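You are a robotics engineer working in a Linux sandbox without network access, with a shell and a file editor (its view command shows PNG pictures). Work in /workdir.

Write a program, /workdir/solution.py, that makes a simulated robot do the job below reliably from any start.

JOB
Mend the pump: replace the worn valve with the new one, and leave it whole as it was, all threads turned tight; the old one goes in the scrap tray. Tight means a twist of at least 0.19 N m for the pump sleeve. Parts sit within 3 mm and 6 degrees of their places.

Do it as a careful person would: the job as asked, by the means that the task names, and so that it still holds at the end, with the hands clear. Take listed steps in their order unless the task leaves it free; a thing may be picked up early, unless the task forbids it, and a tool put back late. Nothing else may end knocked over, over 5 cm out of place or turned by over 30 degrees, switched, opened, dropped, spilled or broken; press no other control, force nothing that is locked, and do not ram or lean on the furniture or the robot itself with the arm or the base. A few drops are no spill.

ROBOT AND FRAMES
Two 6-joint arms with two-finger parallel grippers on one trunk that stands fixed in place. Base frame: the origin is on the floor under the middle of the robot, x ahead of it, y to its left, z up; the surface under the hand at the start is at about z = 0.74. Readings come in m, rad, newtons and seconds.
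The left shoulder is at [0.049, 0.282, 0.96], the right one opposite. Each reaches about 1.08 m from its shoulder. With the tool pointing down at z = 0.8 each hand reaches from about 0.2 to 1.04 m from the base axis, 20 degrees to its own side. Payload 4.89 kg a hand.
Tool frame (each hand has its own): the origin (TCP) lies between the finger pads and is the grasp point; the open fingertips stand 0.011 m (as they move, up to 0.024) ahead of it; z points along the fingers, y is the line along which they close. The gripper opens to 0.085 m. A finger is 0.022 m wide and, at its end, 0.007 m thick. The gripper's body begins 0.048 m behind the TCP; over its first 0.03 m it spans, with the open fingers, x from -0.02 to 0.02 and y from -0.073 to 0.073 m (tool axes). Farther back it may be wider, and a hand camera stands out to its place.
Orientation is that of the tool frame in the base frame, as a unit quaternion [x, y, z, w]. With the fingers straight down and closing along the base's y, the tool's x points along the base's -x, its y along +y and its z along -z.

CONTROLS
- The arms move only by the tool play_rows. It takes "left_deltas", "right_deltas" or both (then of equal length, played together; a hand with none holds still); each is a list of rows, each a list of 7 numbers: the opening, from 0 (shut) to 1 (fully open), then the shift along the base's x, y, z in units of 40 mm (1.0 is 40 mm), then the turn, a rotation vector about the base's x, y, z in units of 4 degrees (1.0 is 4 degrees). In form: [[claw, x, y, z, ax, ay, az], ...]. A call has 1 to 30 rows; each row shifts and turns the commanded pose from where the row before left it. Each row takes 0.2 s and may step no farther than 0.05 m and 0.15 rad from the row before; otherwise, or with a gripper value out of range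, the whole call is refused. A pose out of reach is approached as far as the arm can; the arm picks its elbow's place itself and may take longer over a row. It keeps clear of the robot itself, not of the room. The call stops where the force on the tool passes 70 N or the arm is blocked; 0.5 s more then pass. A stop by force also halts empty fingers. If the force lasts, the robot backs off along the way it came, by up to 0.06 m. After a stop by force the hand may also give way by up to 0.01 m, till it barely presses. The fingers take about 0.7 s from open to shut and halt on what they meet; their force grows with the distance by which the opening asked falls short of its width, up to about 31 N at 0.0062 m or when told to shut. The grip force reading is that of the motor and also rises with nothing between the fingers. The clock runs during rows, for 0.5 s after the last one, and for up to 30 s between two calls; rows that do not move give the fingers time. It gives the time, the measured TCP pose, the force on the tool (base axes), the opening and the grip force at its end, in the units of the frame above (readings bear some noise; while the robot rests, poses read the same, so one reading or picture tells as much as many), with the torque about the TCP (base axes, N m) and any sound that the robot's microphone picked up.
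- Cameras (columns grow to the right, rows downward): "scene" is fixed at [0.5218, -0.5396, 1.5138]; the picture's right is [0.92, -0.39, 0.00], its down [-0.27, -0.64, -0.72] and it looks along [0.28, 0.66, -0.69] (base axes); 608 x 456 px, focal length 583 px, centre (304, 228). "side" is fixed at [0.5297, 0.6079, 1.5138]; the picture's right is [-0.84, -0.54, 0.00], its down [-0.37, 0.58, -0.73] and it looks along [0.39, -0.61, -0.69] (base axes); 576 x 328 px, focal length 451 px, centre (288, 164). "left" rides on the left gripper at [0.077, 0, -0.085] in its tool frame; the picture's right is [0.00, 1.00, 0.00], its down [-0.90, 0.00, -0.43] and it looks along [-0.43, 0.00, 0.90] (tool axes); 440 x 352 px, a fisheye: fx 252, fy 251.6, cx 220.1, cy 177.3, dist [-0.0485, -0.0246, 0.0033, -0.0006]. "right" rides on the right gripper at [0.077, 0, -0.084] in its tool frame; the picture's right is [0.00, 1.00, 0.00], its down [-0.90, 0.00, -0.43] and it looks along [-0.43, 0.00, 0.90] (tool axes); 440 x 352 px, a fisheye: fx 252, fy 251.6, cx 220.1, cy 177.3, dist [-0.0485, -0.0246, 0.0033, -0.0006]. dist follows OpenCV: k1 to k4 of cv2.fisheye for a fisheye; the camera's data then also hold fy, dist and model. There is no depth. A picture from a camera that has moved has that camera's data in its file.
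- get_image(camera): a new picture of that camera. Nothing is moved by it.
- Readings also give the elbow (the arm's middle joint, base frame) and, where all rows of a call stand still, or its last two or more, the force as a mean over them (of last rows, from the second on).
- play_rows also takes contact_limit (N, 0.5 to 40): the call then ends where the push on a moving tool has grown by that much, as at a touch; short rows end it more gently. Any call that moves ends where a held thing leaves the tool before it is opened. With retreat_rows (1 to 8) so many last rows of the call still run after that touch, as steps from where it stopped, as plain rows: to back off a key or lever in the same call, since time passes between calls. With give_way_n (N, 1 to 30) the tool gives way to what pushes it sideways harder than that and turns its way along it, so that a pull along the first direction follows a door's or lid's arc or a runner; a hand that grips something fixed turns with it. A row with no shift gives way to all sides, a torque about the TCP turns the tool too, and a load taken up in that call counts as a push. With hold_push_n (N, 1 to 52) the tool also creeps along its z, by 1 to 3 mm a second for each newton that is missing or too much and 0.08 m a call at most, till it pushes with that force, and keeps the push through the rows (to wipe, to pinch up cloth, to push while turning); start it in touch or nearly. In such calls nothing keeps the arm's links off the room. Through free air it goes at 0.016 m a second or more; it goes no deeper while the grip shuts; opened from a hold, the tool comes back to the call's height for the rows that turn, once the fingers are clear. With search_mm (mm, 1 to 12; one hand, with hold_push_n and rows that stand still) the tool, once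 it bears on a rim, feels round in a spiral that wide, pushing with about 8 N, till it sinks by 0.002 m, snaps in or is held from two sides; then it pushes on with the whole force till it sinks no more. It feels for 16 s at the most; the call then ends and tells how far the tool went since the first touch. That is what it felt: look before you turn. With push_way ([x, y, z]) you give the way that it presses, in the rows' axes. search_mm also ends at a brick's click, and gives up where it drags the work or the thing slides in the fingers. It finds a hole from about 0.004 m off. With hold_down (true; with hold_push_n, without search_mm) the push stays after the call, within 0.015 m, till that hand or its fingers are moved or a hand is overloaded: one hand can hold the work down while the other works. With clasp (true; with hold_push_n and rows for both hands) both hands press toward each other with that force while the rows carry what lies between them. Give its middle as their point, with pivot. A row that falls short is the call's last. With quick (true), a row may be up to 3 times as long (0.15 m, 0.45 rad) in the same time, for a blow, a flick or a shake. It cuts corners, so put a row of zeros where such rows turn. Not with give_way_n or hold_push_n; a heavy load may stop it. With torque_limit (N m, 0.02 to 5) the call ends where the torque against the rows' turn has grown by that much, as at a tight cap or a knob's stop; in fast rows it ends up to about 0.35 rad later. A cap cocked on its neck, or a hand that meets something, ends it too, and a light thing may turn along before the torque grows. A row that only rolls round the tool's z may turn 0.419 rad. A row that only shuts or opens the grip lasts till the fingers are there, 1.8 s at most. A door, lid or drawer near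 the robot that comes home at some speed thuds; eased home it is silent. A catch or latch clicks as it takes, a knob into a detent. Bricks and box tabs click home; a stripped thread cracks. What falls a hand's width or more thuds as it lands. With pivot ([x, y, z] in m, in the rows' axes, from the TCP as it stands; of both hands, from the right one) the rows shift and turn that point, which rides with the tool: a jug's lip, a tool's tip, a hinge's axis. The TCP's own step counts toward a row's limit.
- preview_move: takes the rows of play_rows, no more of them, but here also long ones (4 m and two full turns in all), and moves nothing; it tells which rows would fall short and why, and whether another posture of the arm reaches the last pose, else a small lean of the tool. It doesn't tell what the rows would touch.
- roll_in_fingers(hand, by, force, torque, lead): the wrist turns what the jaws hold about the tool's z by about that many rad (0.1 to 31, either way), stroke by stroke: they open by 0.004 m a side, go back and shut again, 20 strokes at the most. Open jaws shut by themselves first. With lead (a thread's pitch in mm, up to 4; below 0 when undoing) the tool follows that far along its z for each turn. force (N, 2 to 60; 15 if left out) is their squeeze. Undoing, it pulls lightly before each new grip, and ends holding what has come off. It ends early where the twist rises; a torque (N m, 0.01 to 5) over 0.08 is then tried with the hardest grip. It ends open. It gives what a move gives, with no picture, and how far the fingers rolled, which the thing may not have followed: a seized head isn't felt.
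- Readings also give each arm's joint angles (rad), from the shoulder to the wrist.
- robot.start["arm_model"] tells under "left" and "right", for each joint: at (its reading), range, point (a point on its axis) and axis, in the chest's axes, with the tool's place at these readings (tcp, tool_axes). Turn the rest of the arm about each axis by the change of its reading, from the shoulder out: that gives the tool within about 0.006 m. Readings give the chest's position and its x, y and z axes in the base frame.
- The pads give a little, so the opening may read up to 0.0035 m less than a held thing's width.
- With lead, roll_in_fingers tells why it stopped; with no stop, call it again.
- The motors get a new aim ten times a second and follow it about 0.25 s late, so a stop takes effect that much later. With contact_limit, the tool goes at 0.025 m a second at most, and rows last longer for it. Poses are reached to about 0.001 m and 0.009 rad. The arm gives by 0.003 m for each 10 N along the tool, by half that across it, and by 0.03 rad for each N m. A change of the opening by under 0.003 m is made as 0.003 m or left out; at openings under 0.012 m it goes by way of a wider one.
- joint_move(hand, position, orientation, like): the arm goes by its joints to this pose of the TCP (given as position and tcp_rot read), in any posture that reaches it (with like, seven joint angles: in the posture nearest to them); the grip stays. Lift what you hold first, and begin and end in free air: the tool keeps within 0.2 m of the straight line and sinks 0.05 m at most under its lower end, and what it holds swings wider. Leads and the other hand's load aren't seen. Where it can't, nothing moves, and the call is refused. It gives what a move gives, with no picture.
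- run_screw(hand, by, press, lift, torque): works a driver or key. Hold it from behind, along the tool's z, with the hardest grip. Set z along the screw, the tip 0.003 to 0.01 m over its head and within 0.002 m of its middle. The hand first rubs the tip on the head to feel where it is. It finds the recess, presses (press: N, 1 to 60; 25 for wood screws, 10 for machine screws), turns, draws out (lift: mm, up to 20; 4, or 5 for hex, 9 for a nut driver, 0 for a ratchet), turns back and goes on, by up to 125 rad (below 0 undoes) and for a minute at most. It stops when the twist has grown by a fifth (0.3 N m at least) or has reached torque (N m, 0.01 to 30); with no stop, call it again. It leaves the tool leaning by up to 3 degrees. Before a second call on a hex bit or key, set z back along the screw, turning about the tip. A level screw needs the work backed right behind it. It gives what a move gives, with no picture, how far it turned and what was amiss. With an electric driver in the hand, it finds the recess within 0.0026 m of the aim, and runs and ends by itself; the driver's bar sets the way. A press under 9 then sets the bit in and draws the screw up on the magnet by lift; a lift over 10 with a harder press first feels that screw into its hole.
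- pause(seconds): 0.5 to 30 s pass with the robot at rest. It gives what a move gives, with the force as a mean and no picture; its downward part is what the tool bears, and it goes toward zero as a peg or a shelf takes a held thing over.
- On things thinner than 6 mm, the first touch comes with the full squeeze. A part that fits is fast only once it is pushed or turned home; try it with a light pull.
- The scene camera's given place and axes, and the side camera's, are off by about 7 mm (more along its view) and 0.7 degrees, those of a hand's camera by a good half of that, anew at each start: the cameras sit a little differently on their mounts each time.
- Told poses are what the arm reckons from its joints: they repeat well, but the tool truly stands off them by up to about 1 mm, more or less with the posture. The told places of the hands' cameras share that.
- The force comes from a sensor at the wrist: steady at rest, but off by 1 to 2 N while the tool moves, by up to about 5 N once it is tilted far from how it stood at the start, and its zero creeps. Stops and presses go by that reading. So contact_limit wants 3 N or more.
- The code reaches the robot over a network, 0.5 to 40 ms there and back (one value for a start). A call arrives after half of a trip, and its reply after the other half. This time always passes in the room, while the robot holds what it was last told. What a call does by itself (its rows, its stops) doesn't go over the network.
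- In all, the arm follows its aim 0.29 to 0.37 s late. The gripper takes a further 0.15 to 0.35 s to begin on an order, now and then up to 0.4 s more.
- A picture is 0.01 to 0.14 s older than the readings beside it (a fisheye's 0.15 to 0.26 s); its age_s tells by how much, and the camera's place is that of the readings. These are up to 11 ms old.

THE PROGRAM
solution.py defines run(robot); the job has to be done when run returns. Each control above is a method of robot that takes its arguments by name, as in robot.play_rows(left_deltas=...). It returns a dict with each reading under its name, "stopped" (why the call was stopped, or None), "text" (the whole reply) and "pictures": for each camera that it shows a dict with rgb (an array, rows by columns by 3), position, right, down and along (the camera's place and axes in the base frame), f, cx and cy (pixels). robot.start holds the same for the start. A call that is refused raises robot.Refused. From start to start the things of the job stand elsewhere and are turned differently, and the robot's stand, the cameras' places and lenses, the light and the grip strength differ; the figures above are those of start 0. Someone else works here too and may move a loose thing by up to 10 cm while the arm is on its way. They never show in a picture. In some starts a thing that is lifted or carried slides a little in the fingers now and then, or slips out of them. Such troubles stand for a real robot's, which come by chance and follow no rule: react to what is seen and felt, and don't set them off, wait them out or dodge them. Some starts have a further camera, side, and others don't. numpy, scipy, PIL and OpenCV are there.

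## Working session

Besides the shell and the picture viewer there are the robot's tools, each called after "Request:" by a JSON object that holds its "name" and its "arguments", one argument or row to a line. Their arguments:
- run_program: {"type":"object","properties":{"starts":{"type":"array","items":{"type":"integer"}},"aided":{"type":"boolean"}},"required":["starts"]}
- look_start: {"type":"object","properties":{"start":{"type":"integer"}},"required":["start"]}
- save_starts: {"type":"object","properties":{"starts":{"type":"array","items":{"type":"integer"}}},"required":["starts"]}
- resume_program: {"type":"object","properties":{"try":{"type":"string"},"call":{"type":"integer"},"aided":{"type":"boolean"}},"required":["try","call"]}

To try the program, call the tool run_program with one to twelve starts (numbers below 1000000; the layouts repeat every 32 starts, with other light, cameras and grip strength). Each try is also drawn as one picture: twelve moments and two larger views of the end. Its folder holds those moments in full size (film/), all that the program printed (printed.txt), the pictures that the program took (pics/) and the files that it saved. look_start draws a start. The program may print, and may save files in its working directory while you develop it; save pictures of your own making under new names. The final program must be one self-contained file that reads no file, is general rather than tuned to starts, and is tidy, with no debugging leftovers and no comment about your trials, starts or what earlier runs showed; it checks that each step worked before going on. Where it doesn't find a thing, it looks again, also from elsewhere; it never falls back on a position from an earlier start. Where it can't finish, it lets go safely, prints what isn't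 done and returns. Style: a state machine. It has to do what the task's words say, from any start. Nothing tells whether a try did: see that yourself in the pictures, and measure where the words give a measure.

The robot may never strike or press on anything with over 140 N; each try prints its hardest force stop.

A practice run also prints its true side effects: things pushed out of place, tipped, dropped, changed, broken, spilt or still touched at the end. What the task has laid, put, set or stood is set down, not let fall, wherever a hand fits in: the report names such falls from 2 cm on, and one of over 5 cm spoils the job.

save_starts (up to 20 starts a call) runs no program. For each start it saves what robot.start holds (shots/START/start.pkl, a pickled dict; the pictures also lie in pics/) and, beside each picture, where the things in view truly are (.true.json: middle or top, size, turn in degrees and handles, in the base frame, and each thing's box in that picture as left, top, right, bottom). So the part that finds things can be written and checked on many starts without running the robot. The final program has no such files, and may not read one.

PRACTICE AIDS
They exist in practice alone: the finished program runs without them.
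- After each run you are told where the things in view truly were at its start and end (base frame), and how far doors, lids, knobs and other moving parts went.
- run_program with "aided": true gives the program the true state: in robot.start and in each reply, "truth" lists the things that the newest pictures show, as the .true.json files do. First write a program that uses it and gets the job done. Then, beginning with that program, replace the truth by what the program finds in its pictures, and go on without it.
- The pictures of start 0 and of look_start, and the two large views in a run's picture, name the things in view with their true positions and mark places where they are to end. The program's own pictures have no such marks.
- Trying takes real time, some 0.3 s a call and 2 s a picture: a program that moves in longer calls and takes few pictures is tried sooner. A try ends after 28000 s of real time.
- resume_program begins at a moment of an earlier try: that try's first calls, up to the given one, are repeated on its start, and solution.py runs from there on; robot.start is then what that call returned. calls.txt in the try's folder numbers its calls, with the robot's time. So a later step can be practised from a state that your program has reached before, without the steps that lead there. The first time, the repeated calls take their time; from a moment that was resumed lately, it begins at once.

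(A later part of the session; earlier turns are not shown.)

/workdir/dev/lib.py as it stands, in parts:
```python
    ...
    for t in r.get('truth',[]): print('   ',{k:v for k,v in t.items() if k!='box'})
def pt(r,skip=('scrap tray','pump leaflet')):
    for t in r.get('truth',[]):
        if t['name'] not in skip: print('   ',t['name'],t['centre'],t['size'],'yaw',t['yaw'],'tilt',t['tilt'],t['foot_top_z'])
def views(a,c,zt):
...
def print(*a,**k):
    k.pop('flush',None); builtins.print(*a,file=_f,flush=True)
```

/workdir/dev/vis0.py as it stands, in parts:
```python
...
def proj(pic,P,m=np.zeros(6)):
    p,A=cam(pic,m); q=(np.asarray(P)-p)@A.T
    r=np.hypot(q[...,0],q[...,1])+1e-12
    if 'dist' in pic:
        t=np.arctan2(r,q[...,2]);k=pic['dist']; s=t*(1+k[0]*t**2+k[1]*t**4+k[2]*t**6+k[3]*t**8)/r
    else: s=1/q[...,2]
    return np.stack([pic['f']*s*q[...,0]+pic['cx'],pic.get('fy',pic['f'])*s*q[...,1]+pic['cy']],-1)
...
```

View /workdir/view/m.png

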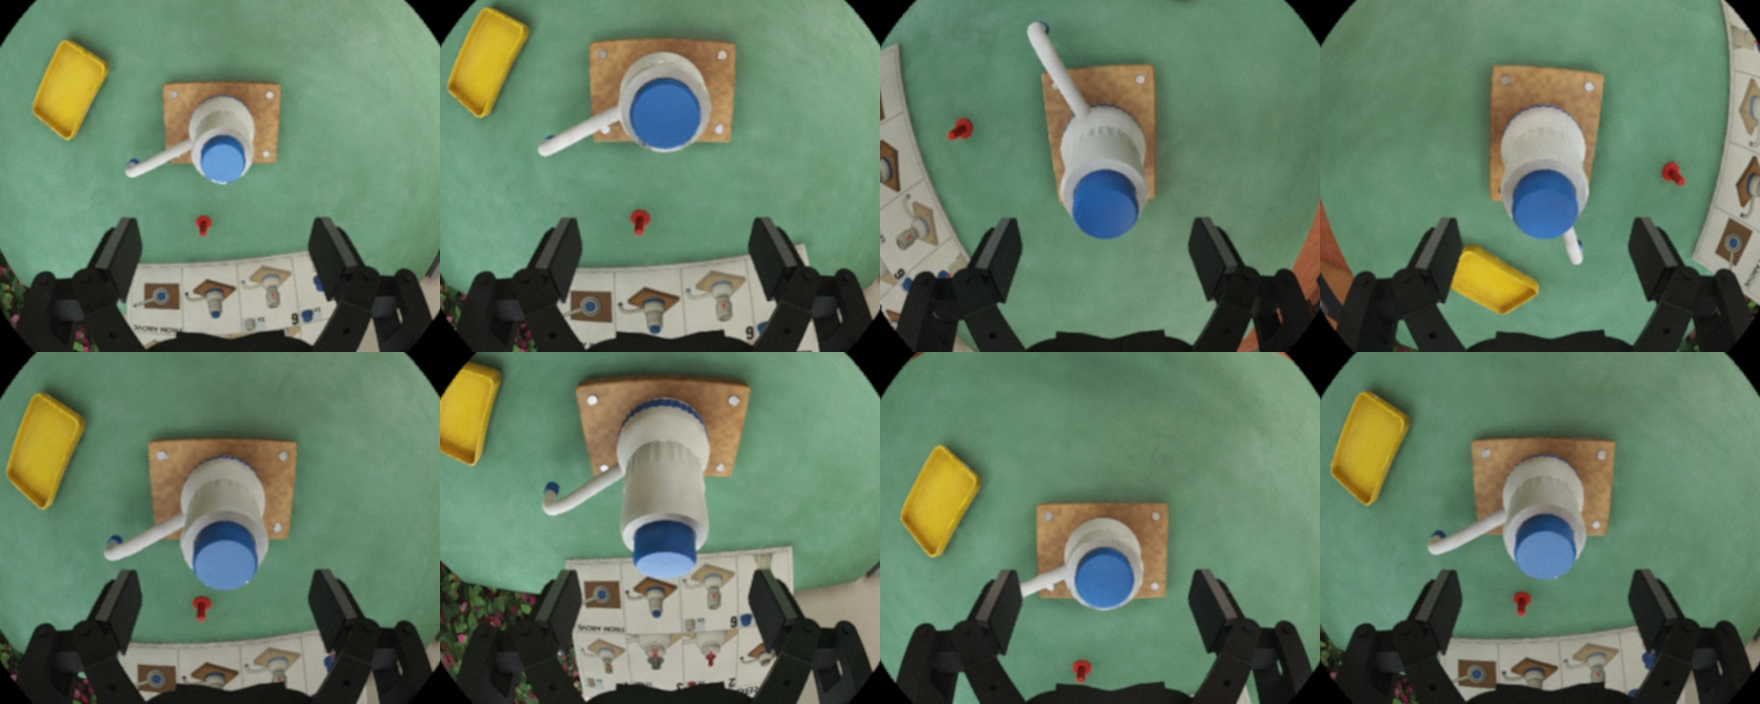

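View /workdir/view/scenes0.png

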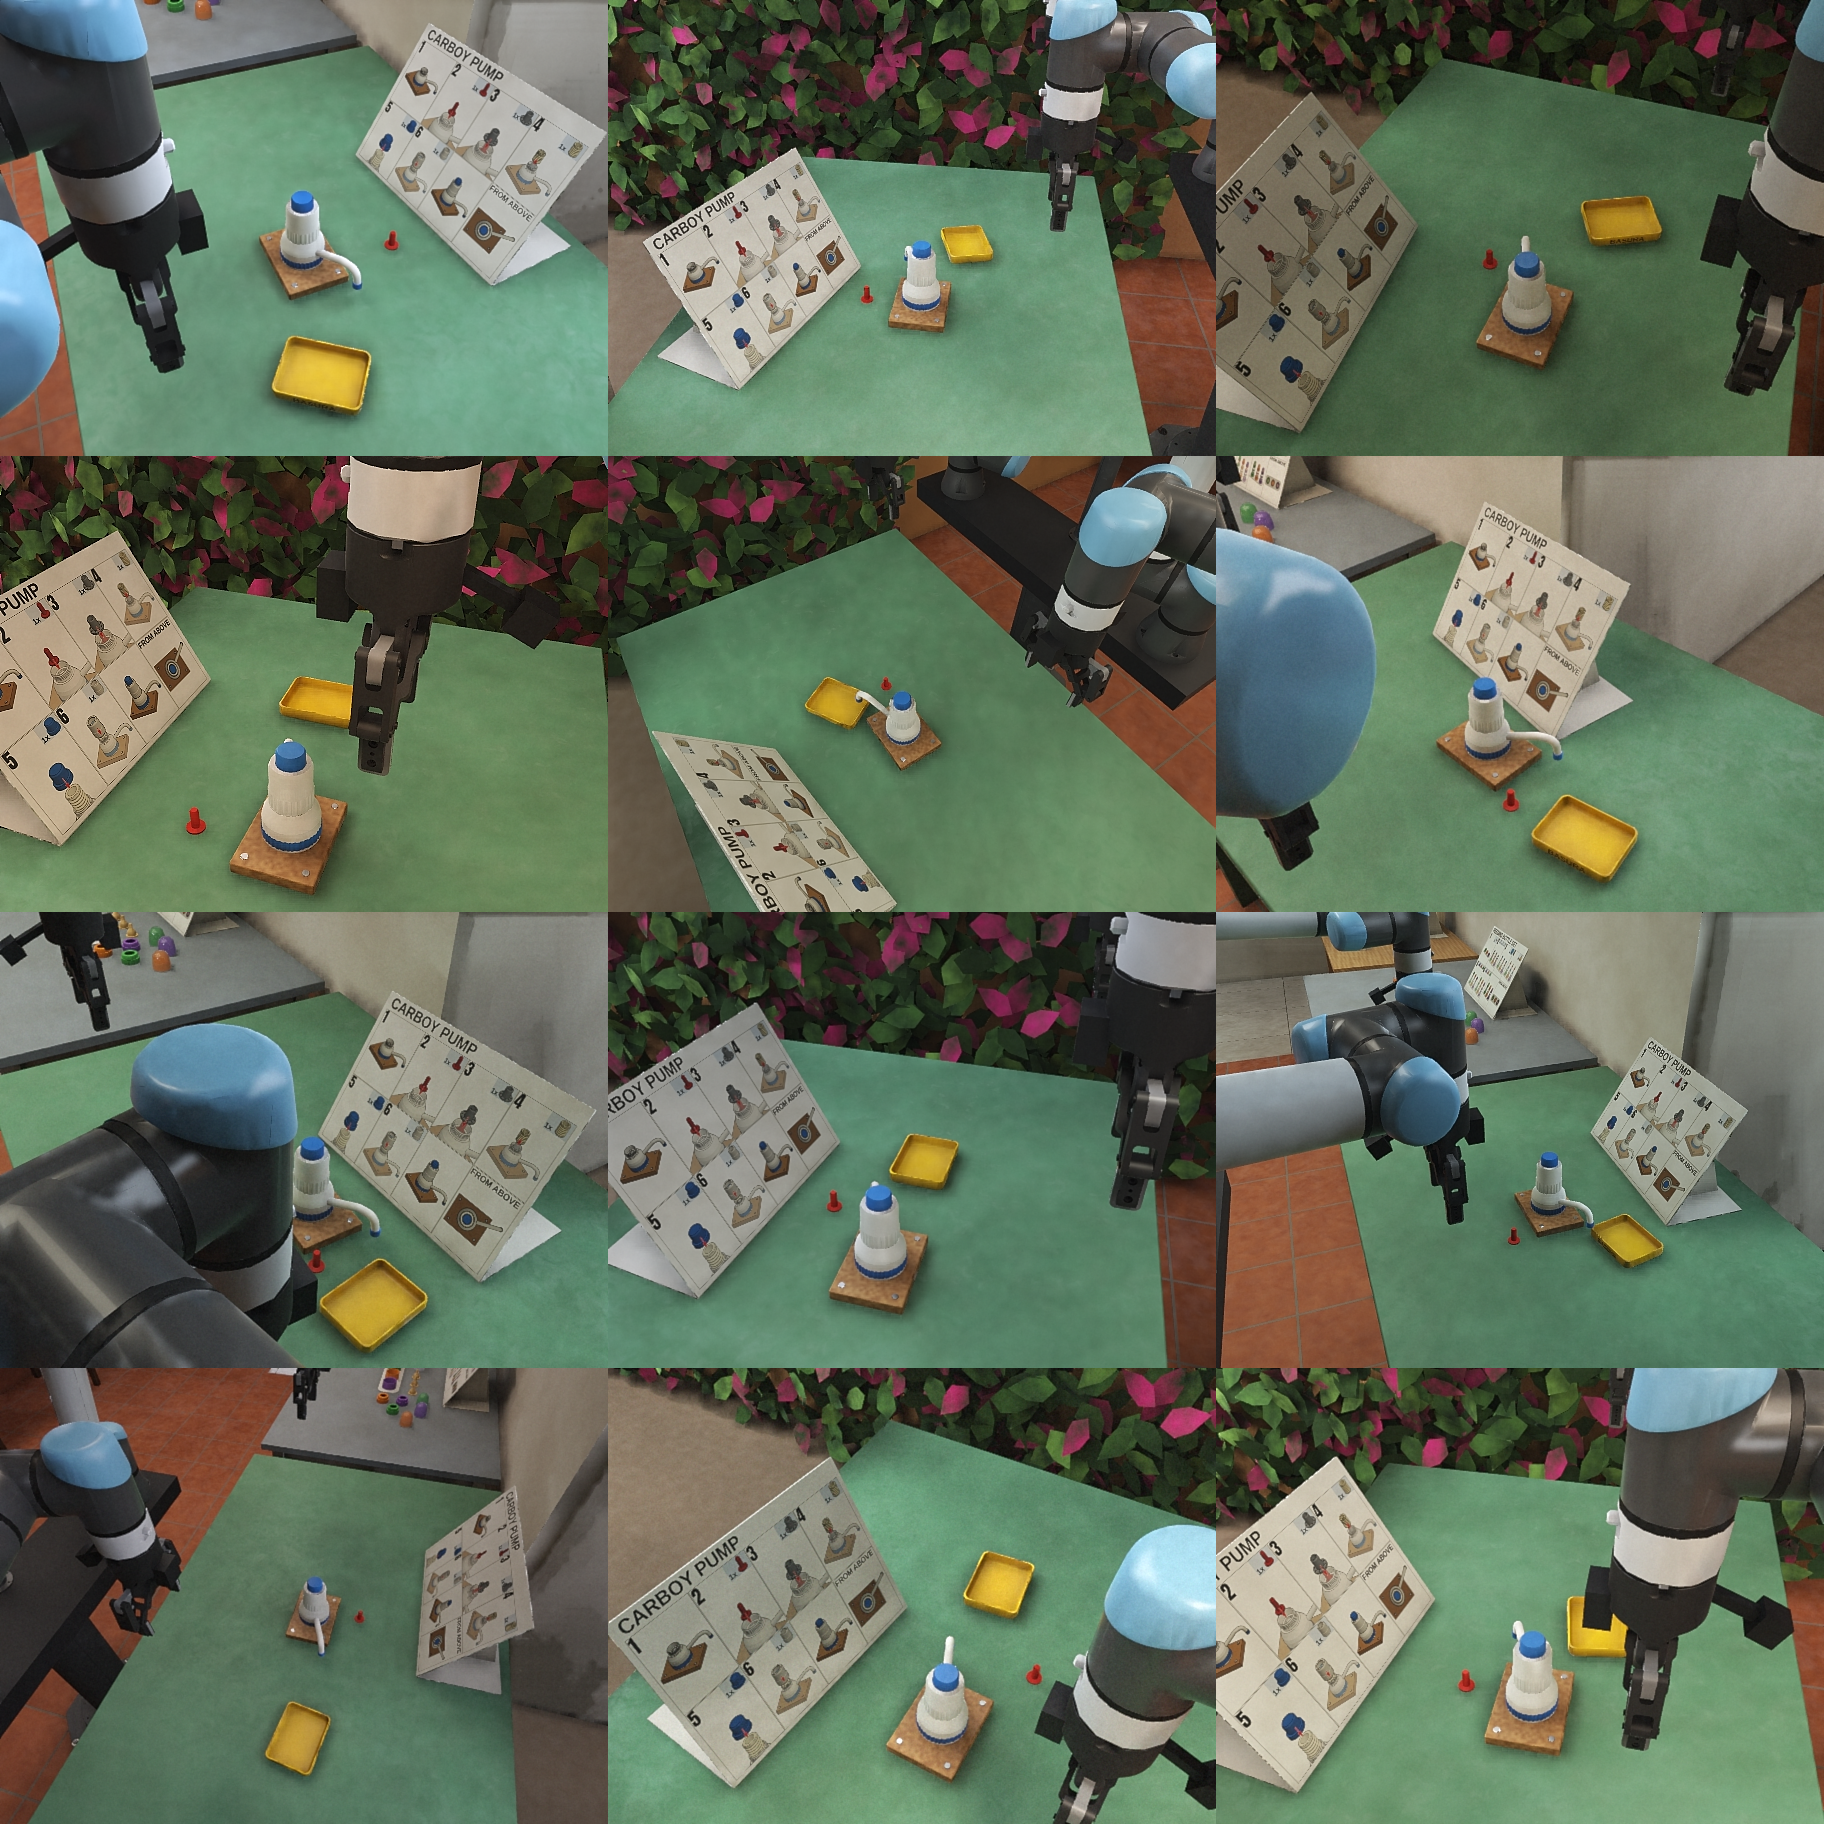

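```bash
cd /workdir && cat > dev/col.py <<'E'
import sys,glob,pickle,json,numpy as np,cv2
sys.path.insert(0,'dev'); from vis0 import *
models=set()
for s in range(32):
    S=pickle.load(open(f'shots/{s}/start.pkl','rb'))
    for c,p in S['pictures'].items(): models.add((c,p.get('model'),p['rgb'].shape[:2] if c in('left','right') else None, tuple(np.round(p.get('dist',[]),2))))
print(len(models)); print(sorted(models,key=str)[:40])
print([ (np.round(pickle.load(open(f'shots/{s}/start.pkl','rb'))[h+'_position'],2).tolist()) for s in range(0,32,3) for h in ('left','right')])
def table(p):
    g=np.stack(np.meshgrid(np.arange(.45,1.1,.01),np.arange(-.5,.5,.01),[.74]),-1).reshape(-1,3)
    uv=np.round(proj(p,g)).astype(int); H,W=p['rgb'].shape[:2]
    ok=(uv[:,0]>0)&(uv[:,0]<W)&(uv[:,1]>0)&(uv[:,1]<H); c=p['rgb'][uv[ok,1],uv[ok,0]].astype(float)+1
    gr=(c[:,1]>1.08*c[:,0])&(c[:,1]>1.02*c[:,2])&(c[:,1]>35)
    return np.median(c[gr],0),gr.mean()
T=[]
for s in range(32):
    S=pickle.load(open(f'shots/{s}/start.pkl','rb'))
    for c,p in S['pictures'].items():
        t,f=table(p); T.append([np.log(t[0]/t[1]),np.log(t[2]/t[1]),t[1],f])
print(np.round(np.percentile(T,[0,5,50,95,100],axis=0),2))
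E
python3 dev/col.py; python3 - <<'E'
import pickle,numpy as np
from PIL import Image
rows=[]
for r in ('007_start1','008_start13'):
    L=pickle.load(open(f'/workdir/runs/{r}/log.pkl','rb'))
    print([l['tag'] for l in L] if r=='007_start1' else '')
    sel=[l for l in L if l['tag'].startswith('grip')][5:]
    rows.append(np.hstack([l['cam']['rgb'][100:352,70:370] for l in sel]))
    sel=[l for l in L if l['tag'].startswith('hover')][5:]
    rows.append(np.hstack([l['cam']['rgb'][100:352,70:370] for l in sel]))
Image.fromarray(np.vstack(rows)).save('/workdir/view/m.png')
E
```

```text
4
[('left', 'fisheye', (352, 440), (np.float64(-0.05), np.float64(-0.02), np.float64(0.0), np.float64(-0.0))), ('right', 'fisheye', (352, 440), (np.float64(-0.05), np.float64(-0.02), np.float64(0.0), np.float64(-0.0))), ('scene', None, None, ()), ('side', None, None, ())]
[[0.5, 0.25, 1.14], [0.52, -0.21, 1.09], [0.6, 0.37, 1.09], [0.61, -0.16, 1.1], [0.6, 0.46, 1.08], [0.54, -0.14, 1.05], [0.64, 0.46, 1.14], [0.55, -0.12, 1.08], [0.53, 0.3, 1.15], [0.55, -0.1, 1.12], [0.55, 0.31, 1.13], [0.54, -0.16, 1.15], [0.47, 0.0, 1.11], [0.57, -0.5, 1.09], [0.57, 0.27, 1.1], [0.55, -0.29, 1.15], [0.59, 0.27, 1.13], [0.54, -0.14, 1.1], [0.63, 0.51, 1.07], [0.55, -0.13, 1.1], [0.63, 0.43, 1.06], [0.55, -0.09, 1.1]]
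[[-4.2000e-01 -8.1000e-01  5.4000e+01  2.8000e-01]
 [-3.9000e-01 -3.4000e-01  1.0835e+02  6.2000e-01]
 [-3.3000e-01 -2.6000e-01  1.3950e+02  7.7000e-01]
 [-2.6000e-01 -1.9000e-01  1.7325e+02  8.6000e-01]
 [-2.2000e-01 -9.0000e-02  1.8900e+02  1.0000e+00]]
['survey', 'calib', 'calib', 'calib', 'calib', 'calib', 'pre pump sleeve', 'grip pump sleeve', 'hover pump sleeve', 'down pump sleeve', 'after pump sleeve', 'pre pump plunger', 'grip pump plunger', 'hover pump plunger', 'down pump plunger', 'after pump plunger', 'pre pump bellows', 'grip pump bellows', 'hover pump bellows', 'down pump bellows', 'after pump bellows', 'pre valve guide', 'grip valve guide', 'hover valve guide', 'down valve guide', 'after valve guide', 'pre worn valve', 'grip worn valve', 'hover worn valve', 'down worn valve', 'after worn valve', 'pre new valve', 'grip new valve', 'hover new valve', 'down new valve', 'after new valve', 'pre valve guide', 'grip valve guide', 'hover valve guide', 'down valve guide', 'after valve guide', 'pre pump bellows', 'grip pump bellows', 'hover pump bellows', 'down pump bellows', 'after pump bellows', 'pre pump plunger', 'grip pump plunger', 'hover pump plunger', 'down pump plunger', 'after pump plunger', 'pre pump sleeve', 'grip pump sleeve', 'hover pump sleeve', 'down pump sleeve', 'after pump sleeve']
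```

View /workdir/view/m.png

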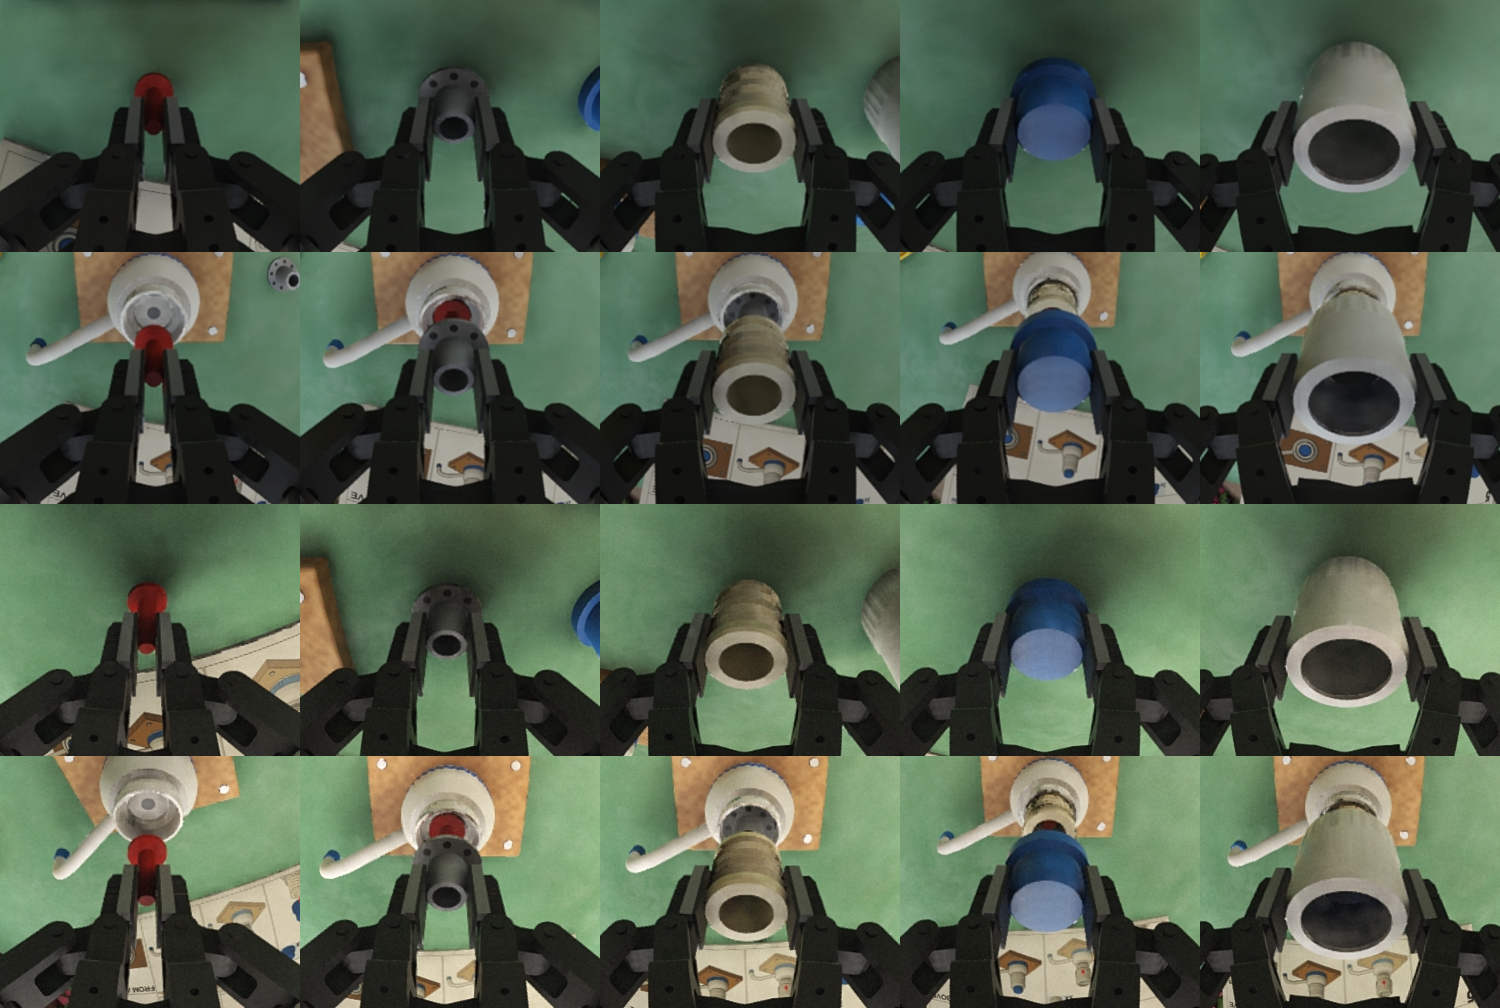

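```bash
mkdir -p /workdir/src && cd /workdir && cat > dev/col2.py <<'E'
import sys,glob,pickle,json,numpy as np,cv2
sys.path.insert(0,'dev'); from vis0 import *
import collections
def table(p):
    g=np.stack(np.meshgrid(np.arange(.45,1.1,.01),np.arange(-.5,.5,.01),[.74]),-1).reshape(-1,3)
    uv=np.round(proj(p,g)).astype(int); H,W=p['rgb'].shape[:2]
    ok=(uv[:,0]>0)&(uv[:,0]<W)&(uv[:,1]>0)&(uv[:,1]<H); c=p['rgb'][uv[ok,1],uv[ok,0]].astype(float)+4
    gr=(c[:,1]>1.08*c[:,0])&(c[:,1]>1.02*c[:,2])&(c[:,1]>35)
    return np.median(c[gr],0)
def feat(p):
    im=cv2.GaussianBlur(p['rgb'].astype(np.float32),(0,0),0.7)+4
    l=np.log(im/table(p)); return np.stack([l[...,0]-l[...,1],l[...,2]-l[...,1],l[...,1]],-1)
D=collections.defaultdict(list)
for f in sorted(glob.glob('runs/00[78]*/log.pkl')):
    L=pickle.load(open(f,'rb'))
    for l in L:
        p=l['cam']
        if 'dist' not in p: continue
        if l['tag'].startswith('pre') or l['tag'].startswith('after') or l['tag']=='calib':
            F=feat(p)
            for t in l['truth']:
                if 'centre' not in t or t['name']=='pump leaflet': continue
                c=np.array(t['centre'])
                if t['name']!='scrap tray' and l['tag']!='calib' and (t['name'] not in l['tag'] or t['foot_top_z'][0]>0.75): continue
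                if l['tag']=='calib' and t['name'] not in('pump plunger',): continue
                u=np.round(proj(p,c+[0,0,0.012 if l['tag']=='calib' else -0.003 if 'valve' in t['name'] else 0])).astype(int)
                if 60<u[0]<380 and 10<u[1]<215:
                    D[t['name']].append(F[u[1]-2:u[1]+3,u[0]-2:u[0]+3].reshape(-1,3))
                if l['tag']=='calib':
                    for d in ([0,0.052,0],[0,-0.052,0]):
                        u=np.round(proj(p,np.array([*c[:2],0.758])+d)).astype(int); D['wood'].append(F[u[1],u[0]][None])
            if l['tag'].startswith('pre'):
                D['all'].append(F[20:200:4,80:360:4].reshape(-1,3))
                D['finger'].append(F[340:350,180:260:4].reshape(-1,3))
np.set_printoptions(linewidth=200,suppress=True)
for k,v in D.items():
    v=np.vstack(v); print(k,len(v),np.round(np.percentile(v,[3,15,50,85,97],axis=0).T,2).tolist())
v=np.vstack(D['all']); H,_,_=np.histogram2d(v[:,1],v[:,0],bins=(400,400),range=((-2,2),(-1,3)))
H2,_,_=np.histogram2d(-v[:,2],v[:,0],bins=(400,400),range=((-1,3),(-1,3)))
out=[]
for h,rg in ((H,-2),(H2,-1)):
    im=cv2.applyColorMap((np.log1p(h)/np.log1p(h.max())*255).astype(np.uint8),cv2.COLORMAP_TURBO); im=cv2.resize(im,None,fx=2,fy=2,interpolation=cv2.INTER_NEAREST)
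    for k in range(9):
        cv2.line(im,(k*100,0),(k*100,800),(90,90,90),1); cv2.line(im,(0,k*100),(800,k*100),(90,90,90),1)
        cv2.putText(im,str(-1+k*.5),(k*100,12),0,.4,(255,255,255)); cv2.putText(im,str(rg+k*.5),(0,k*100),0,.4,(255,255,255))
    out.append(im)
cv2.imwrite('view/m.png',np.hstack(out))
E
python3 dev/col2.py
```

```text
pump plunger 3550 [[-0.47, -0.29, -0.05, 0.02, 0.06], [0.41, 0.51, 0.58, 0.74, 0.8], [-0.5, -0.37, -0.05, 0.04, 0.08]]
wood 200 [[-0.46, -0.31, 0.58, 0.62, 0.64], [-0.18, -0.16, -0.11, 0.71, 0.78], [-0.58, -0.44, -0.29, -0.13, -0.05]]
all 633150 [[-0.05, -0.01, 0.04, 0.35, 0.62], [-0.16, -0.04, -0.01, 0.05, 0.24], [-0.72, -0.28, -0.06, 0.05, 0.21]]
finger 40200 [[0.01, 0.24, 0.29, 0.34, 0.38], [0.0, 0.06, 0.12, 0.17, 0.2], [-1.89, -1.75, -1.62, -0.51, 0.16]]
pump sleeve 1000 [[0.05, 0.12, 0.2, 0.27, 0.34], [0.03, 0.06, 0.13, 0.21, 0.24], [-2.08, -1.99, -1.71, -1.31, 0.38]]
pump bellows 1000 [[0.3, 0.32, 0.35, 0.38, 0.41], [-0.12, -0.07, 0.01, 0.14, 0.16], [-1.9, -1.57, -1.29, 0.31, 0.36]]
valve guide 1000 [[0.22, 0.25, 0.28, 0.31, 0.32], [0.17, 0.19, 0.24, 0.28, 0.3], [-1.92, -1.76, -0.57, -0.04, 0.11]]
worn valve 500 [[0.4, 0.43, 0.49, 0.54, 0.56], [-0.08, -0.03, 0.04, 0.11, 0.15], [-1.54, -1.45, -1.3, -0.7, -0.47]]
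scrap tray 1850 [[0.36, 0.4, 0.48, 0.52, 0.55], [-1.04, -0.67, 0.01, 0.12, 0.19], [-1.53, -1.35, -0.97, 0.27, 0.31]]
new valve 500 [[1.3, 1.38, 1.51, 1.62, 1.7], [-0.06, -0.02, 0.04, 0.11, 0.18], [-1.79, -1.71, -1.56, -0.93, -0.85]]
```

View /workdir/view/m.png

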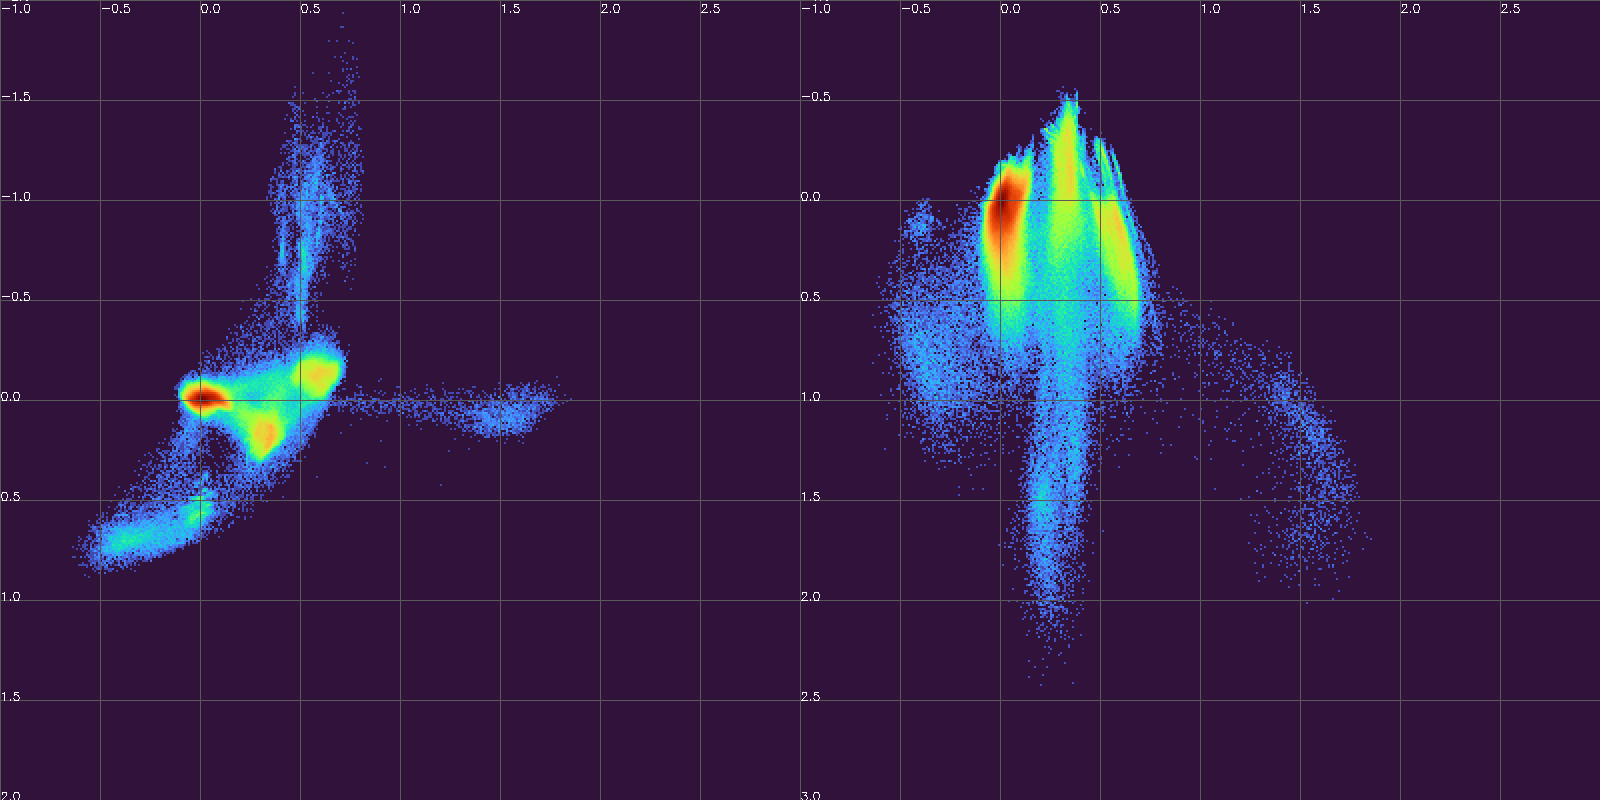

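```bash
cd /workdir && cat > src/core.py <<'E'
import numpy as np
import cv2
from scipy.spatial.transform import Rotation

TABLE_Z = 0.74
UP = np.array([0.0, 0.0, 1.0])


def turn(vector):
    return Rotation.from_rotvec(vector).as_matrix()


def unit(vectors):
    return vectors / np.linalg.norm(vectors, axis=-1, keepdims=True)


def grid(*axes):
    return np.stack(np.meshgrid(*axes, indexing="ij"), -1).reshape(-1, len(axes))


# ---------------------------------------------------------------- shapes
# A shape is a list of convex pieces, each a signed distance function.

def slab(half_x, half_y, corner, low, high, edge=0.0):
    def distance(p):
        a, b = np.abs(p[..., 0]) - half_x + corner, np.abs(p[..., 1]) - half_y + corner
        side = np.hypot(np.maximum(a, 0), np.maximum(b, 0)) + np.minimum(np.maximum(a, b), 0) - corner + edge
        lid = np.abs(p[..., 2] - (low + high) / 2) - (high - low) / 2 + edge
        return np.hypot(np.maximum(side, 0), np.maximum(lid, 0)) + np.minimum(np.maximum(side, lid), 0) - edge
    return distance


def disc(radius, low, high, edge=0.0):
    return slab(radius, radius, radius, low, high, edge)


def tent(half_x, half_y, height):
    def distance(p):
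        slope = (np.abs(p[..., 1]) * height + (p[..., 2] - height) * half_y) / np.hypot(height, half_y)
        return np.maximum(np.maximum(slope, -p[..., 2]), np.abs(p[..., 0]) - half_x)
    return distance


class Solid:
    """A shape at a place; its origin is the middle of its foot."""

    def __init__(self, shape, height, span, place=(0, 0, 0), axes=np.eye(3)):
        self.shape, self.height, self.span = shape, height, span
        self.place, self.axes = np.array(place, float), np.array(axes, float)

    def at(self, place, axes=np.eye(3)):
        return Solid(self.shape, self.height, self.span, place, axes)

    @property
    def middle(self):
        return self.place + self.axes[:, 2] * self.height / 2

    def distance(self, points):
        local = (points - self.place) @ self.axes
        return np.min([piece(local) for piece in self.shape], axis=0)

    def miss(self, eye, rays, rounds=6):
        """The angle by which each ray passes the solid; negative where it hits."""
        start, ways = (eye - self.place) @ self.axes, rays @ self.axes
        best, rows, steps = np.full(len(rays), np.inf), np.arange(len(rays)), np.linspace(-1, 1, 7)
        for piece in self.shape:
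            depth, reach = rays @ (self.middle - eye), self.span
            for _ in range(rounds):
                depths = depth[:, None] + reach * steps
                values = piece(start + depths[..., None] * ways[:, None])
                nearest = values.argmin(1)
                depth, reach = depths[rows, nearest], reach / 3
            best = np.minimum(best, values[rows, nearest] / np.maximum(depth, 0.02))
        return best


def hand_spheres(width):
    """The gripper and its camera as spheres (x, y, z, radius) in the tool frame."""
    tip = fingertip(width)
    half = np.vstack([
        grid([-0.0073, 0, 0.0073], [width / 2 + 0.0036], tip - np.arange(0.0036, 0.04, 0.0055), [0.0038]),
        grid([-0.004, 0.004], [width / 2 + 0.008], [tip - 0.03], [0.007]),
        grid([-0.008, 0.008], [width / 2 + 0.016], [tip - 0.046], [0.012]),
        grid([-0.008, 0.008], [width / 4 + 0.034], [tip / 2 - 0.062], [0.014]),
        grid([-0.008, 0.008], [0.054 + width / 12], [-0.083], [0.014]),
        grid([-0.008, 0.008], [0.013], [-0.066], [0.017])])
    body = [[0, 0, -0.1, 0.04], [0, 0, -0.14, 0.04], [0, 0, -0.18, 0.042], [-0.045, 0, -0.11, 0.022],
            [0.055, 0, -0.115, 0.016], [0.083, 0, -0.097, 0.024]]
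    return np.vstack([half, half * [1, -1, 1, 1], body])


def fingertip(width):
    """How far the fingertips stand ahead of the TCP at this opening."""
    return np.interp(width, [0.02, 0.038, 0.056, 0.07, 0.085], [0.024, 0.0225, 0.0196, 0.016, 0.011])


# ---------------------------------------------------------------- pictures

class View:
    """A picture with its camera model and its pixels sorted by colour."""

    def __init__(self, picture, mount=np.zeros(6), hand=None):
        self.rgb = picture["rgb"].astype(np.float32)
        self.size = np.array(self.rgb.shape[1::-1])
        self.focal = np.array([picture["f"], picture.get("fy", picture["f"])])
        self.centre = np.array([picture["cx"], picture["cy"]])
        self.angles = np.linspace(0, 1.3, 600)
        if picture.get("model") == "fisheye":
            self.radii = self.angles * np.polyval([*picture["dist"][::-1], 1], self.angles ** 2)
        else:
            self.radii = np.tan(self.angles)
        u, _, vt = np.linalg.svd([picture["right"], picture["down"], picture["along"]])
        self.told = np.array(picture["position"]), u @ vt
        self.eye, self.axes = self.pose(mount)
        self.sort_colours()
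        self.hidden = self.blind_spots(hand)

    def pose(self, mount):
        """The camera's place and axes, given the error of its mount (shift and turn)."""
        eye, axes = self.told
        return eye + mount[:3] @ axes, turn(mount[3:]) @ axes

    def project(self, points):
        q = (points - self.eye) @ self.axes.T
        off = np.hypot(q[..., 0], q[..., 1]) + 1e-9
        radius = np.interp(np.arctan2(off, q[..., 2]), self.angles, self.radii, right=50)
        return self.centre + self.focal * q[..., :2] * (radius / off)[..., None]

    def bearings(self, pixels):
        q = (pixels - self.centre) / self.focal
        radius = np.linalg.norm(q, axis=-1, keepdims=True) + 1e-9
        angle = np.interp(radius, self.radii, self.angles)
        return np.concatenate([q / radius * np.sin(angle), np.cos(angle)], -1)

    def rays(self, pixels):
        return self.bearings(pixels) @ self.axes

    def on_level(self, pixels, z):
        rays = self.rays(pixels)
        return self.eye + rays * (z - self.eye[2]) / np.minimum(rays[..., 2:], -1e-3)

    def sample(self, image, points, outside=0):
        pixels = np.rint(self.project(points)).astype(int)
        inside = ((pixels >= 0) & (pixels < self.size)).all(-1)
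        pixels = np.clip(pixels, 0, self.size - 1)
        return np.where(inside, image[pixels[..., 1], pixels[..., 0]], outside)

    def sort_colours(self):
        """Colours are taken relative to the table's green, which cancels the camera's cast."""
        smooth = np.log(cv2.GaussianBlur(self.rgb, (0, 0), 0.7) + 4)
        red, blue, light = smooth[..., 0] - smooth[..., 1], smooth[..., 2] - smooth[..., 1], smooth[..., 1]
        top = grid(np.arange(0.45, 1.15, 0.01), np.arange(-0.6, 0.6, 0.01), [TABLE_Z])
        samples = np.stack([self.sample(channel, top) for channel in (red, blue, light)], 1)
        green = samples[(samples[:, 0] < -0.12) & (samples[:, 1] < -0.03) & (samples[:, 1] > -0.55)]
        table = np.median(green, axis=0) if len(green) > 20 else [-0.33, -0.26, 4.95]
        red, blue, light = red - table[0], blue - table[1], light - table[2]
        self.tint = np.stack([red, blue, light], -1)
        self.green = (red < 0.19) & (red > -0.16) & (np.abs(blue) < 0.17) & (red + blue < 0.22) & (light > -1.3)
        self.wood = (red > 0.43) & (red < 0.85) & (blue > -0.35) & (blue < -0.02) & (light > -0.85)
        self.yellow = (blue < -0.35) & (red > 0.2) & (light > -0.9)
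        self.red = red > 0.95
        self.blue = (blue > 0.3) & (blue - red > 0.33)
        self.pale = (red > 0.2) & (red < 0.48) & (blue > -0.02) & (blue < 0.36) & (light > -0.6)

    def blind_spots(self, hand):
        """The pixels that the picture's rim and the gripper (place, axes, opening) cover."""
        mask = np.ones(self.rgb.shape[:2], np.uint8)
        mask[3:-3, 3:-3] = 0
        if hand:
            place, axes, width = hand
            mask &= 1
            lens = np.zeros_like(mask)
            cv2.circle(lens, np.rint(self.centre).astype(int).tolist(), int(0.9 * self.focal[0]), 1, -1)
            mask |= 1 - lens
            for *centre, radius in hand_spheres(width)[:-6]:
                centre = place + axes @ centre
                size = self.focal[0] * radius / np.linalg.norm(centre - self.eye) + 3
                cv2.circle(mask, np.rint(self.project(centre)).astype(int).tolist(), int(size + 0.5), 1, -1)
        return mask > 0

    def outline(self, inside, outside, near):
        """Bearings, finer than a pixel, of the border between two masks round a solid."""
        body = cv2.GaussianBlur(inside.astype(np.float32), (0, 0), 1.2)
        filled = (body > 0.5).astype(np.uint8)
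        rows, columns = np.nonzero((filled > cv2.erode(filled, cv2.getStructuringElement(cv2.MORPH_CROSS, (3, 3)))) & ~self.hidden)
        pixels = np.stack([columns, rows], 1).astype(float)
        offset = near.middle - self.eye
        keep = self.rays(pixels) @ unit(offset) > np.cos(min(1.2, (near.span + 0.015) / np.linalg.norm(offset)))
        if not keep.any():
            return np.zeros((0, 3))
        rows, columns, pixels = rows[keep], columns[keep], pixels[keep]
        outward = -unit(np.stack([body[rows, columns + 1] - body[rows, columns - 1],
                                  body[rows + 1, columns] - body[rows - 1, columns]], 1) + 1e-9)
        steps = np.linspace(-2.5, 3.5, 13)
        across = (pixels[:, None] + steps[:, None] * outward[:, None]).astype(np.float32)
        colours = cv2.remap(self.rgb, across, None, cv2.INTER_LINEAR)
        backed = cv2.remap((outside & ~self.hidden).astype(np.uint8), across[:, -2:], None, cv2.INTER_NEAREST).all(1)
        change = colours[:, :2].mean(1) - colours[:, -2:].mean(1)
        share = ((colours - colours[:, -2:].mean(1)[:, None]) * change[:, None]).sum(-1) / ((change ** 2).sum(-1)[:, None] + 1)
        depth = steps[0] - 0.25 + 0.5 * np.clip(share, 0, 1).sum(1)
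        return self.bearings(pixels + depth[:, None] * outward)[backed]


def solve(errors, spread, scales):
    """Robust least squares. errors(x) gives pixels; x is expected within about +-spread of zero."""
    spread = np.array(spread, float)
    x, size = np.zeros(len(spread)), len(spread)
    for scale in scales:
        now = errors(x * spread)
        slopes = np.stack([(errors((x + 0.05 * step) * spread) - now) / 0.05 for step in np.eye(size)], 1)
        weighted = slopes.T / (1 + (now / scale) ** 2) ** 2 / 4
        x -= np.linalg.solve(weighted @ slopes + np.eye(size), weighted @ now + x)
    return x * spread
E
cat > dev/v1.py <<'E'
import sys,pickle,time; sys.path[:0]=['src','dev']
from core import *
def views(run,tag,mount=np.zeros(6)):
    L=pickle.load(open(f'runs/{run}/log.pkl','rb'))
    return [(View(l['cam'],mount,(l['p'],Rotation.from_quat(l['q']).as_matrix(),l['w'])),l) for l in L if l['tag'].startswith(tag)]
def show(v,pts=(),sc=2,box=None):
    im=v.rgb.copy(); 
    e=v.hidden.astype(np.uint8); e=e-cv2.erode(e,np.ones((3,3)))
    im=cv2.resize(im,None,fx=sc,fy=sc,interpolation=cv2.INTER_CUBIC).clip(0,255).astype(np.uint8)
    ys,xs=np.nonzero(e); im[ys*sc,xs*sc]=(0,255,255)
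    for P,c in pts:
        for u in (v.project(P)+0.5)*sc-0.5:
            if 0<=u[0]<im.shape[1]-1 and 0<=u[1]<im.shape[0]-1: im[int(round(u[1])),int(round(u[0]))]=c
    if box: im=im[box[1]*sc:box[3]*sc,box[0]*sc:box[2]*sc]
    return im
def classes(v):
    im=np.zeros(v.rgb.shape,np.uint8)
    for m,c in ((v.green,(0,120,0)),(v.pale,(230,230,230)),(v.wood,(170,100,40)),(v.yellow,(255,255,0)),(v.red,(255,0,0)),(v.blue,(0,0,255))): im[m]=c
    return im
def save(ims,n,f='view/m.png'):
    h=max(i.shape[0] for i in ims); w=max(i.shape[1] for i in ims)
    W=np.zeros((h*((len(ims)+n-1)//n),w*n,3),np.uint8)
    for k,i in enumerate(ims): W[k//n*h:k//n*h+i.shape[0],k%n*w:k%n*w+i.shape[1]]=i
    cv2.imwrite(f,W[...,::-1])
if __name__=='__main__':
    ims=[]
    V=views('007_start1','')
    for k in (0,2,32,37,42,52): ims+= [show(V[k][0],sc=1),classes(V[k][0])]
    save(ims,4)
E
python3 dev/v1.py
```

```text
(no output)
```

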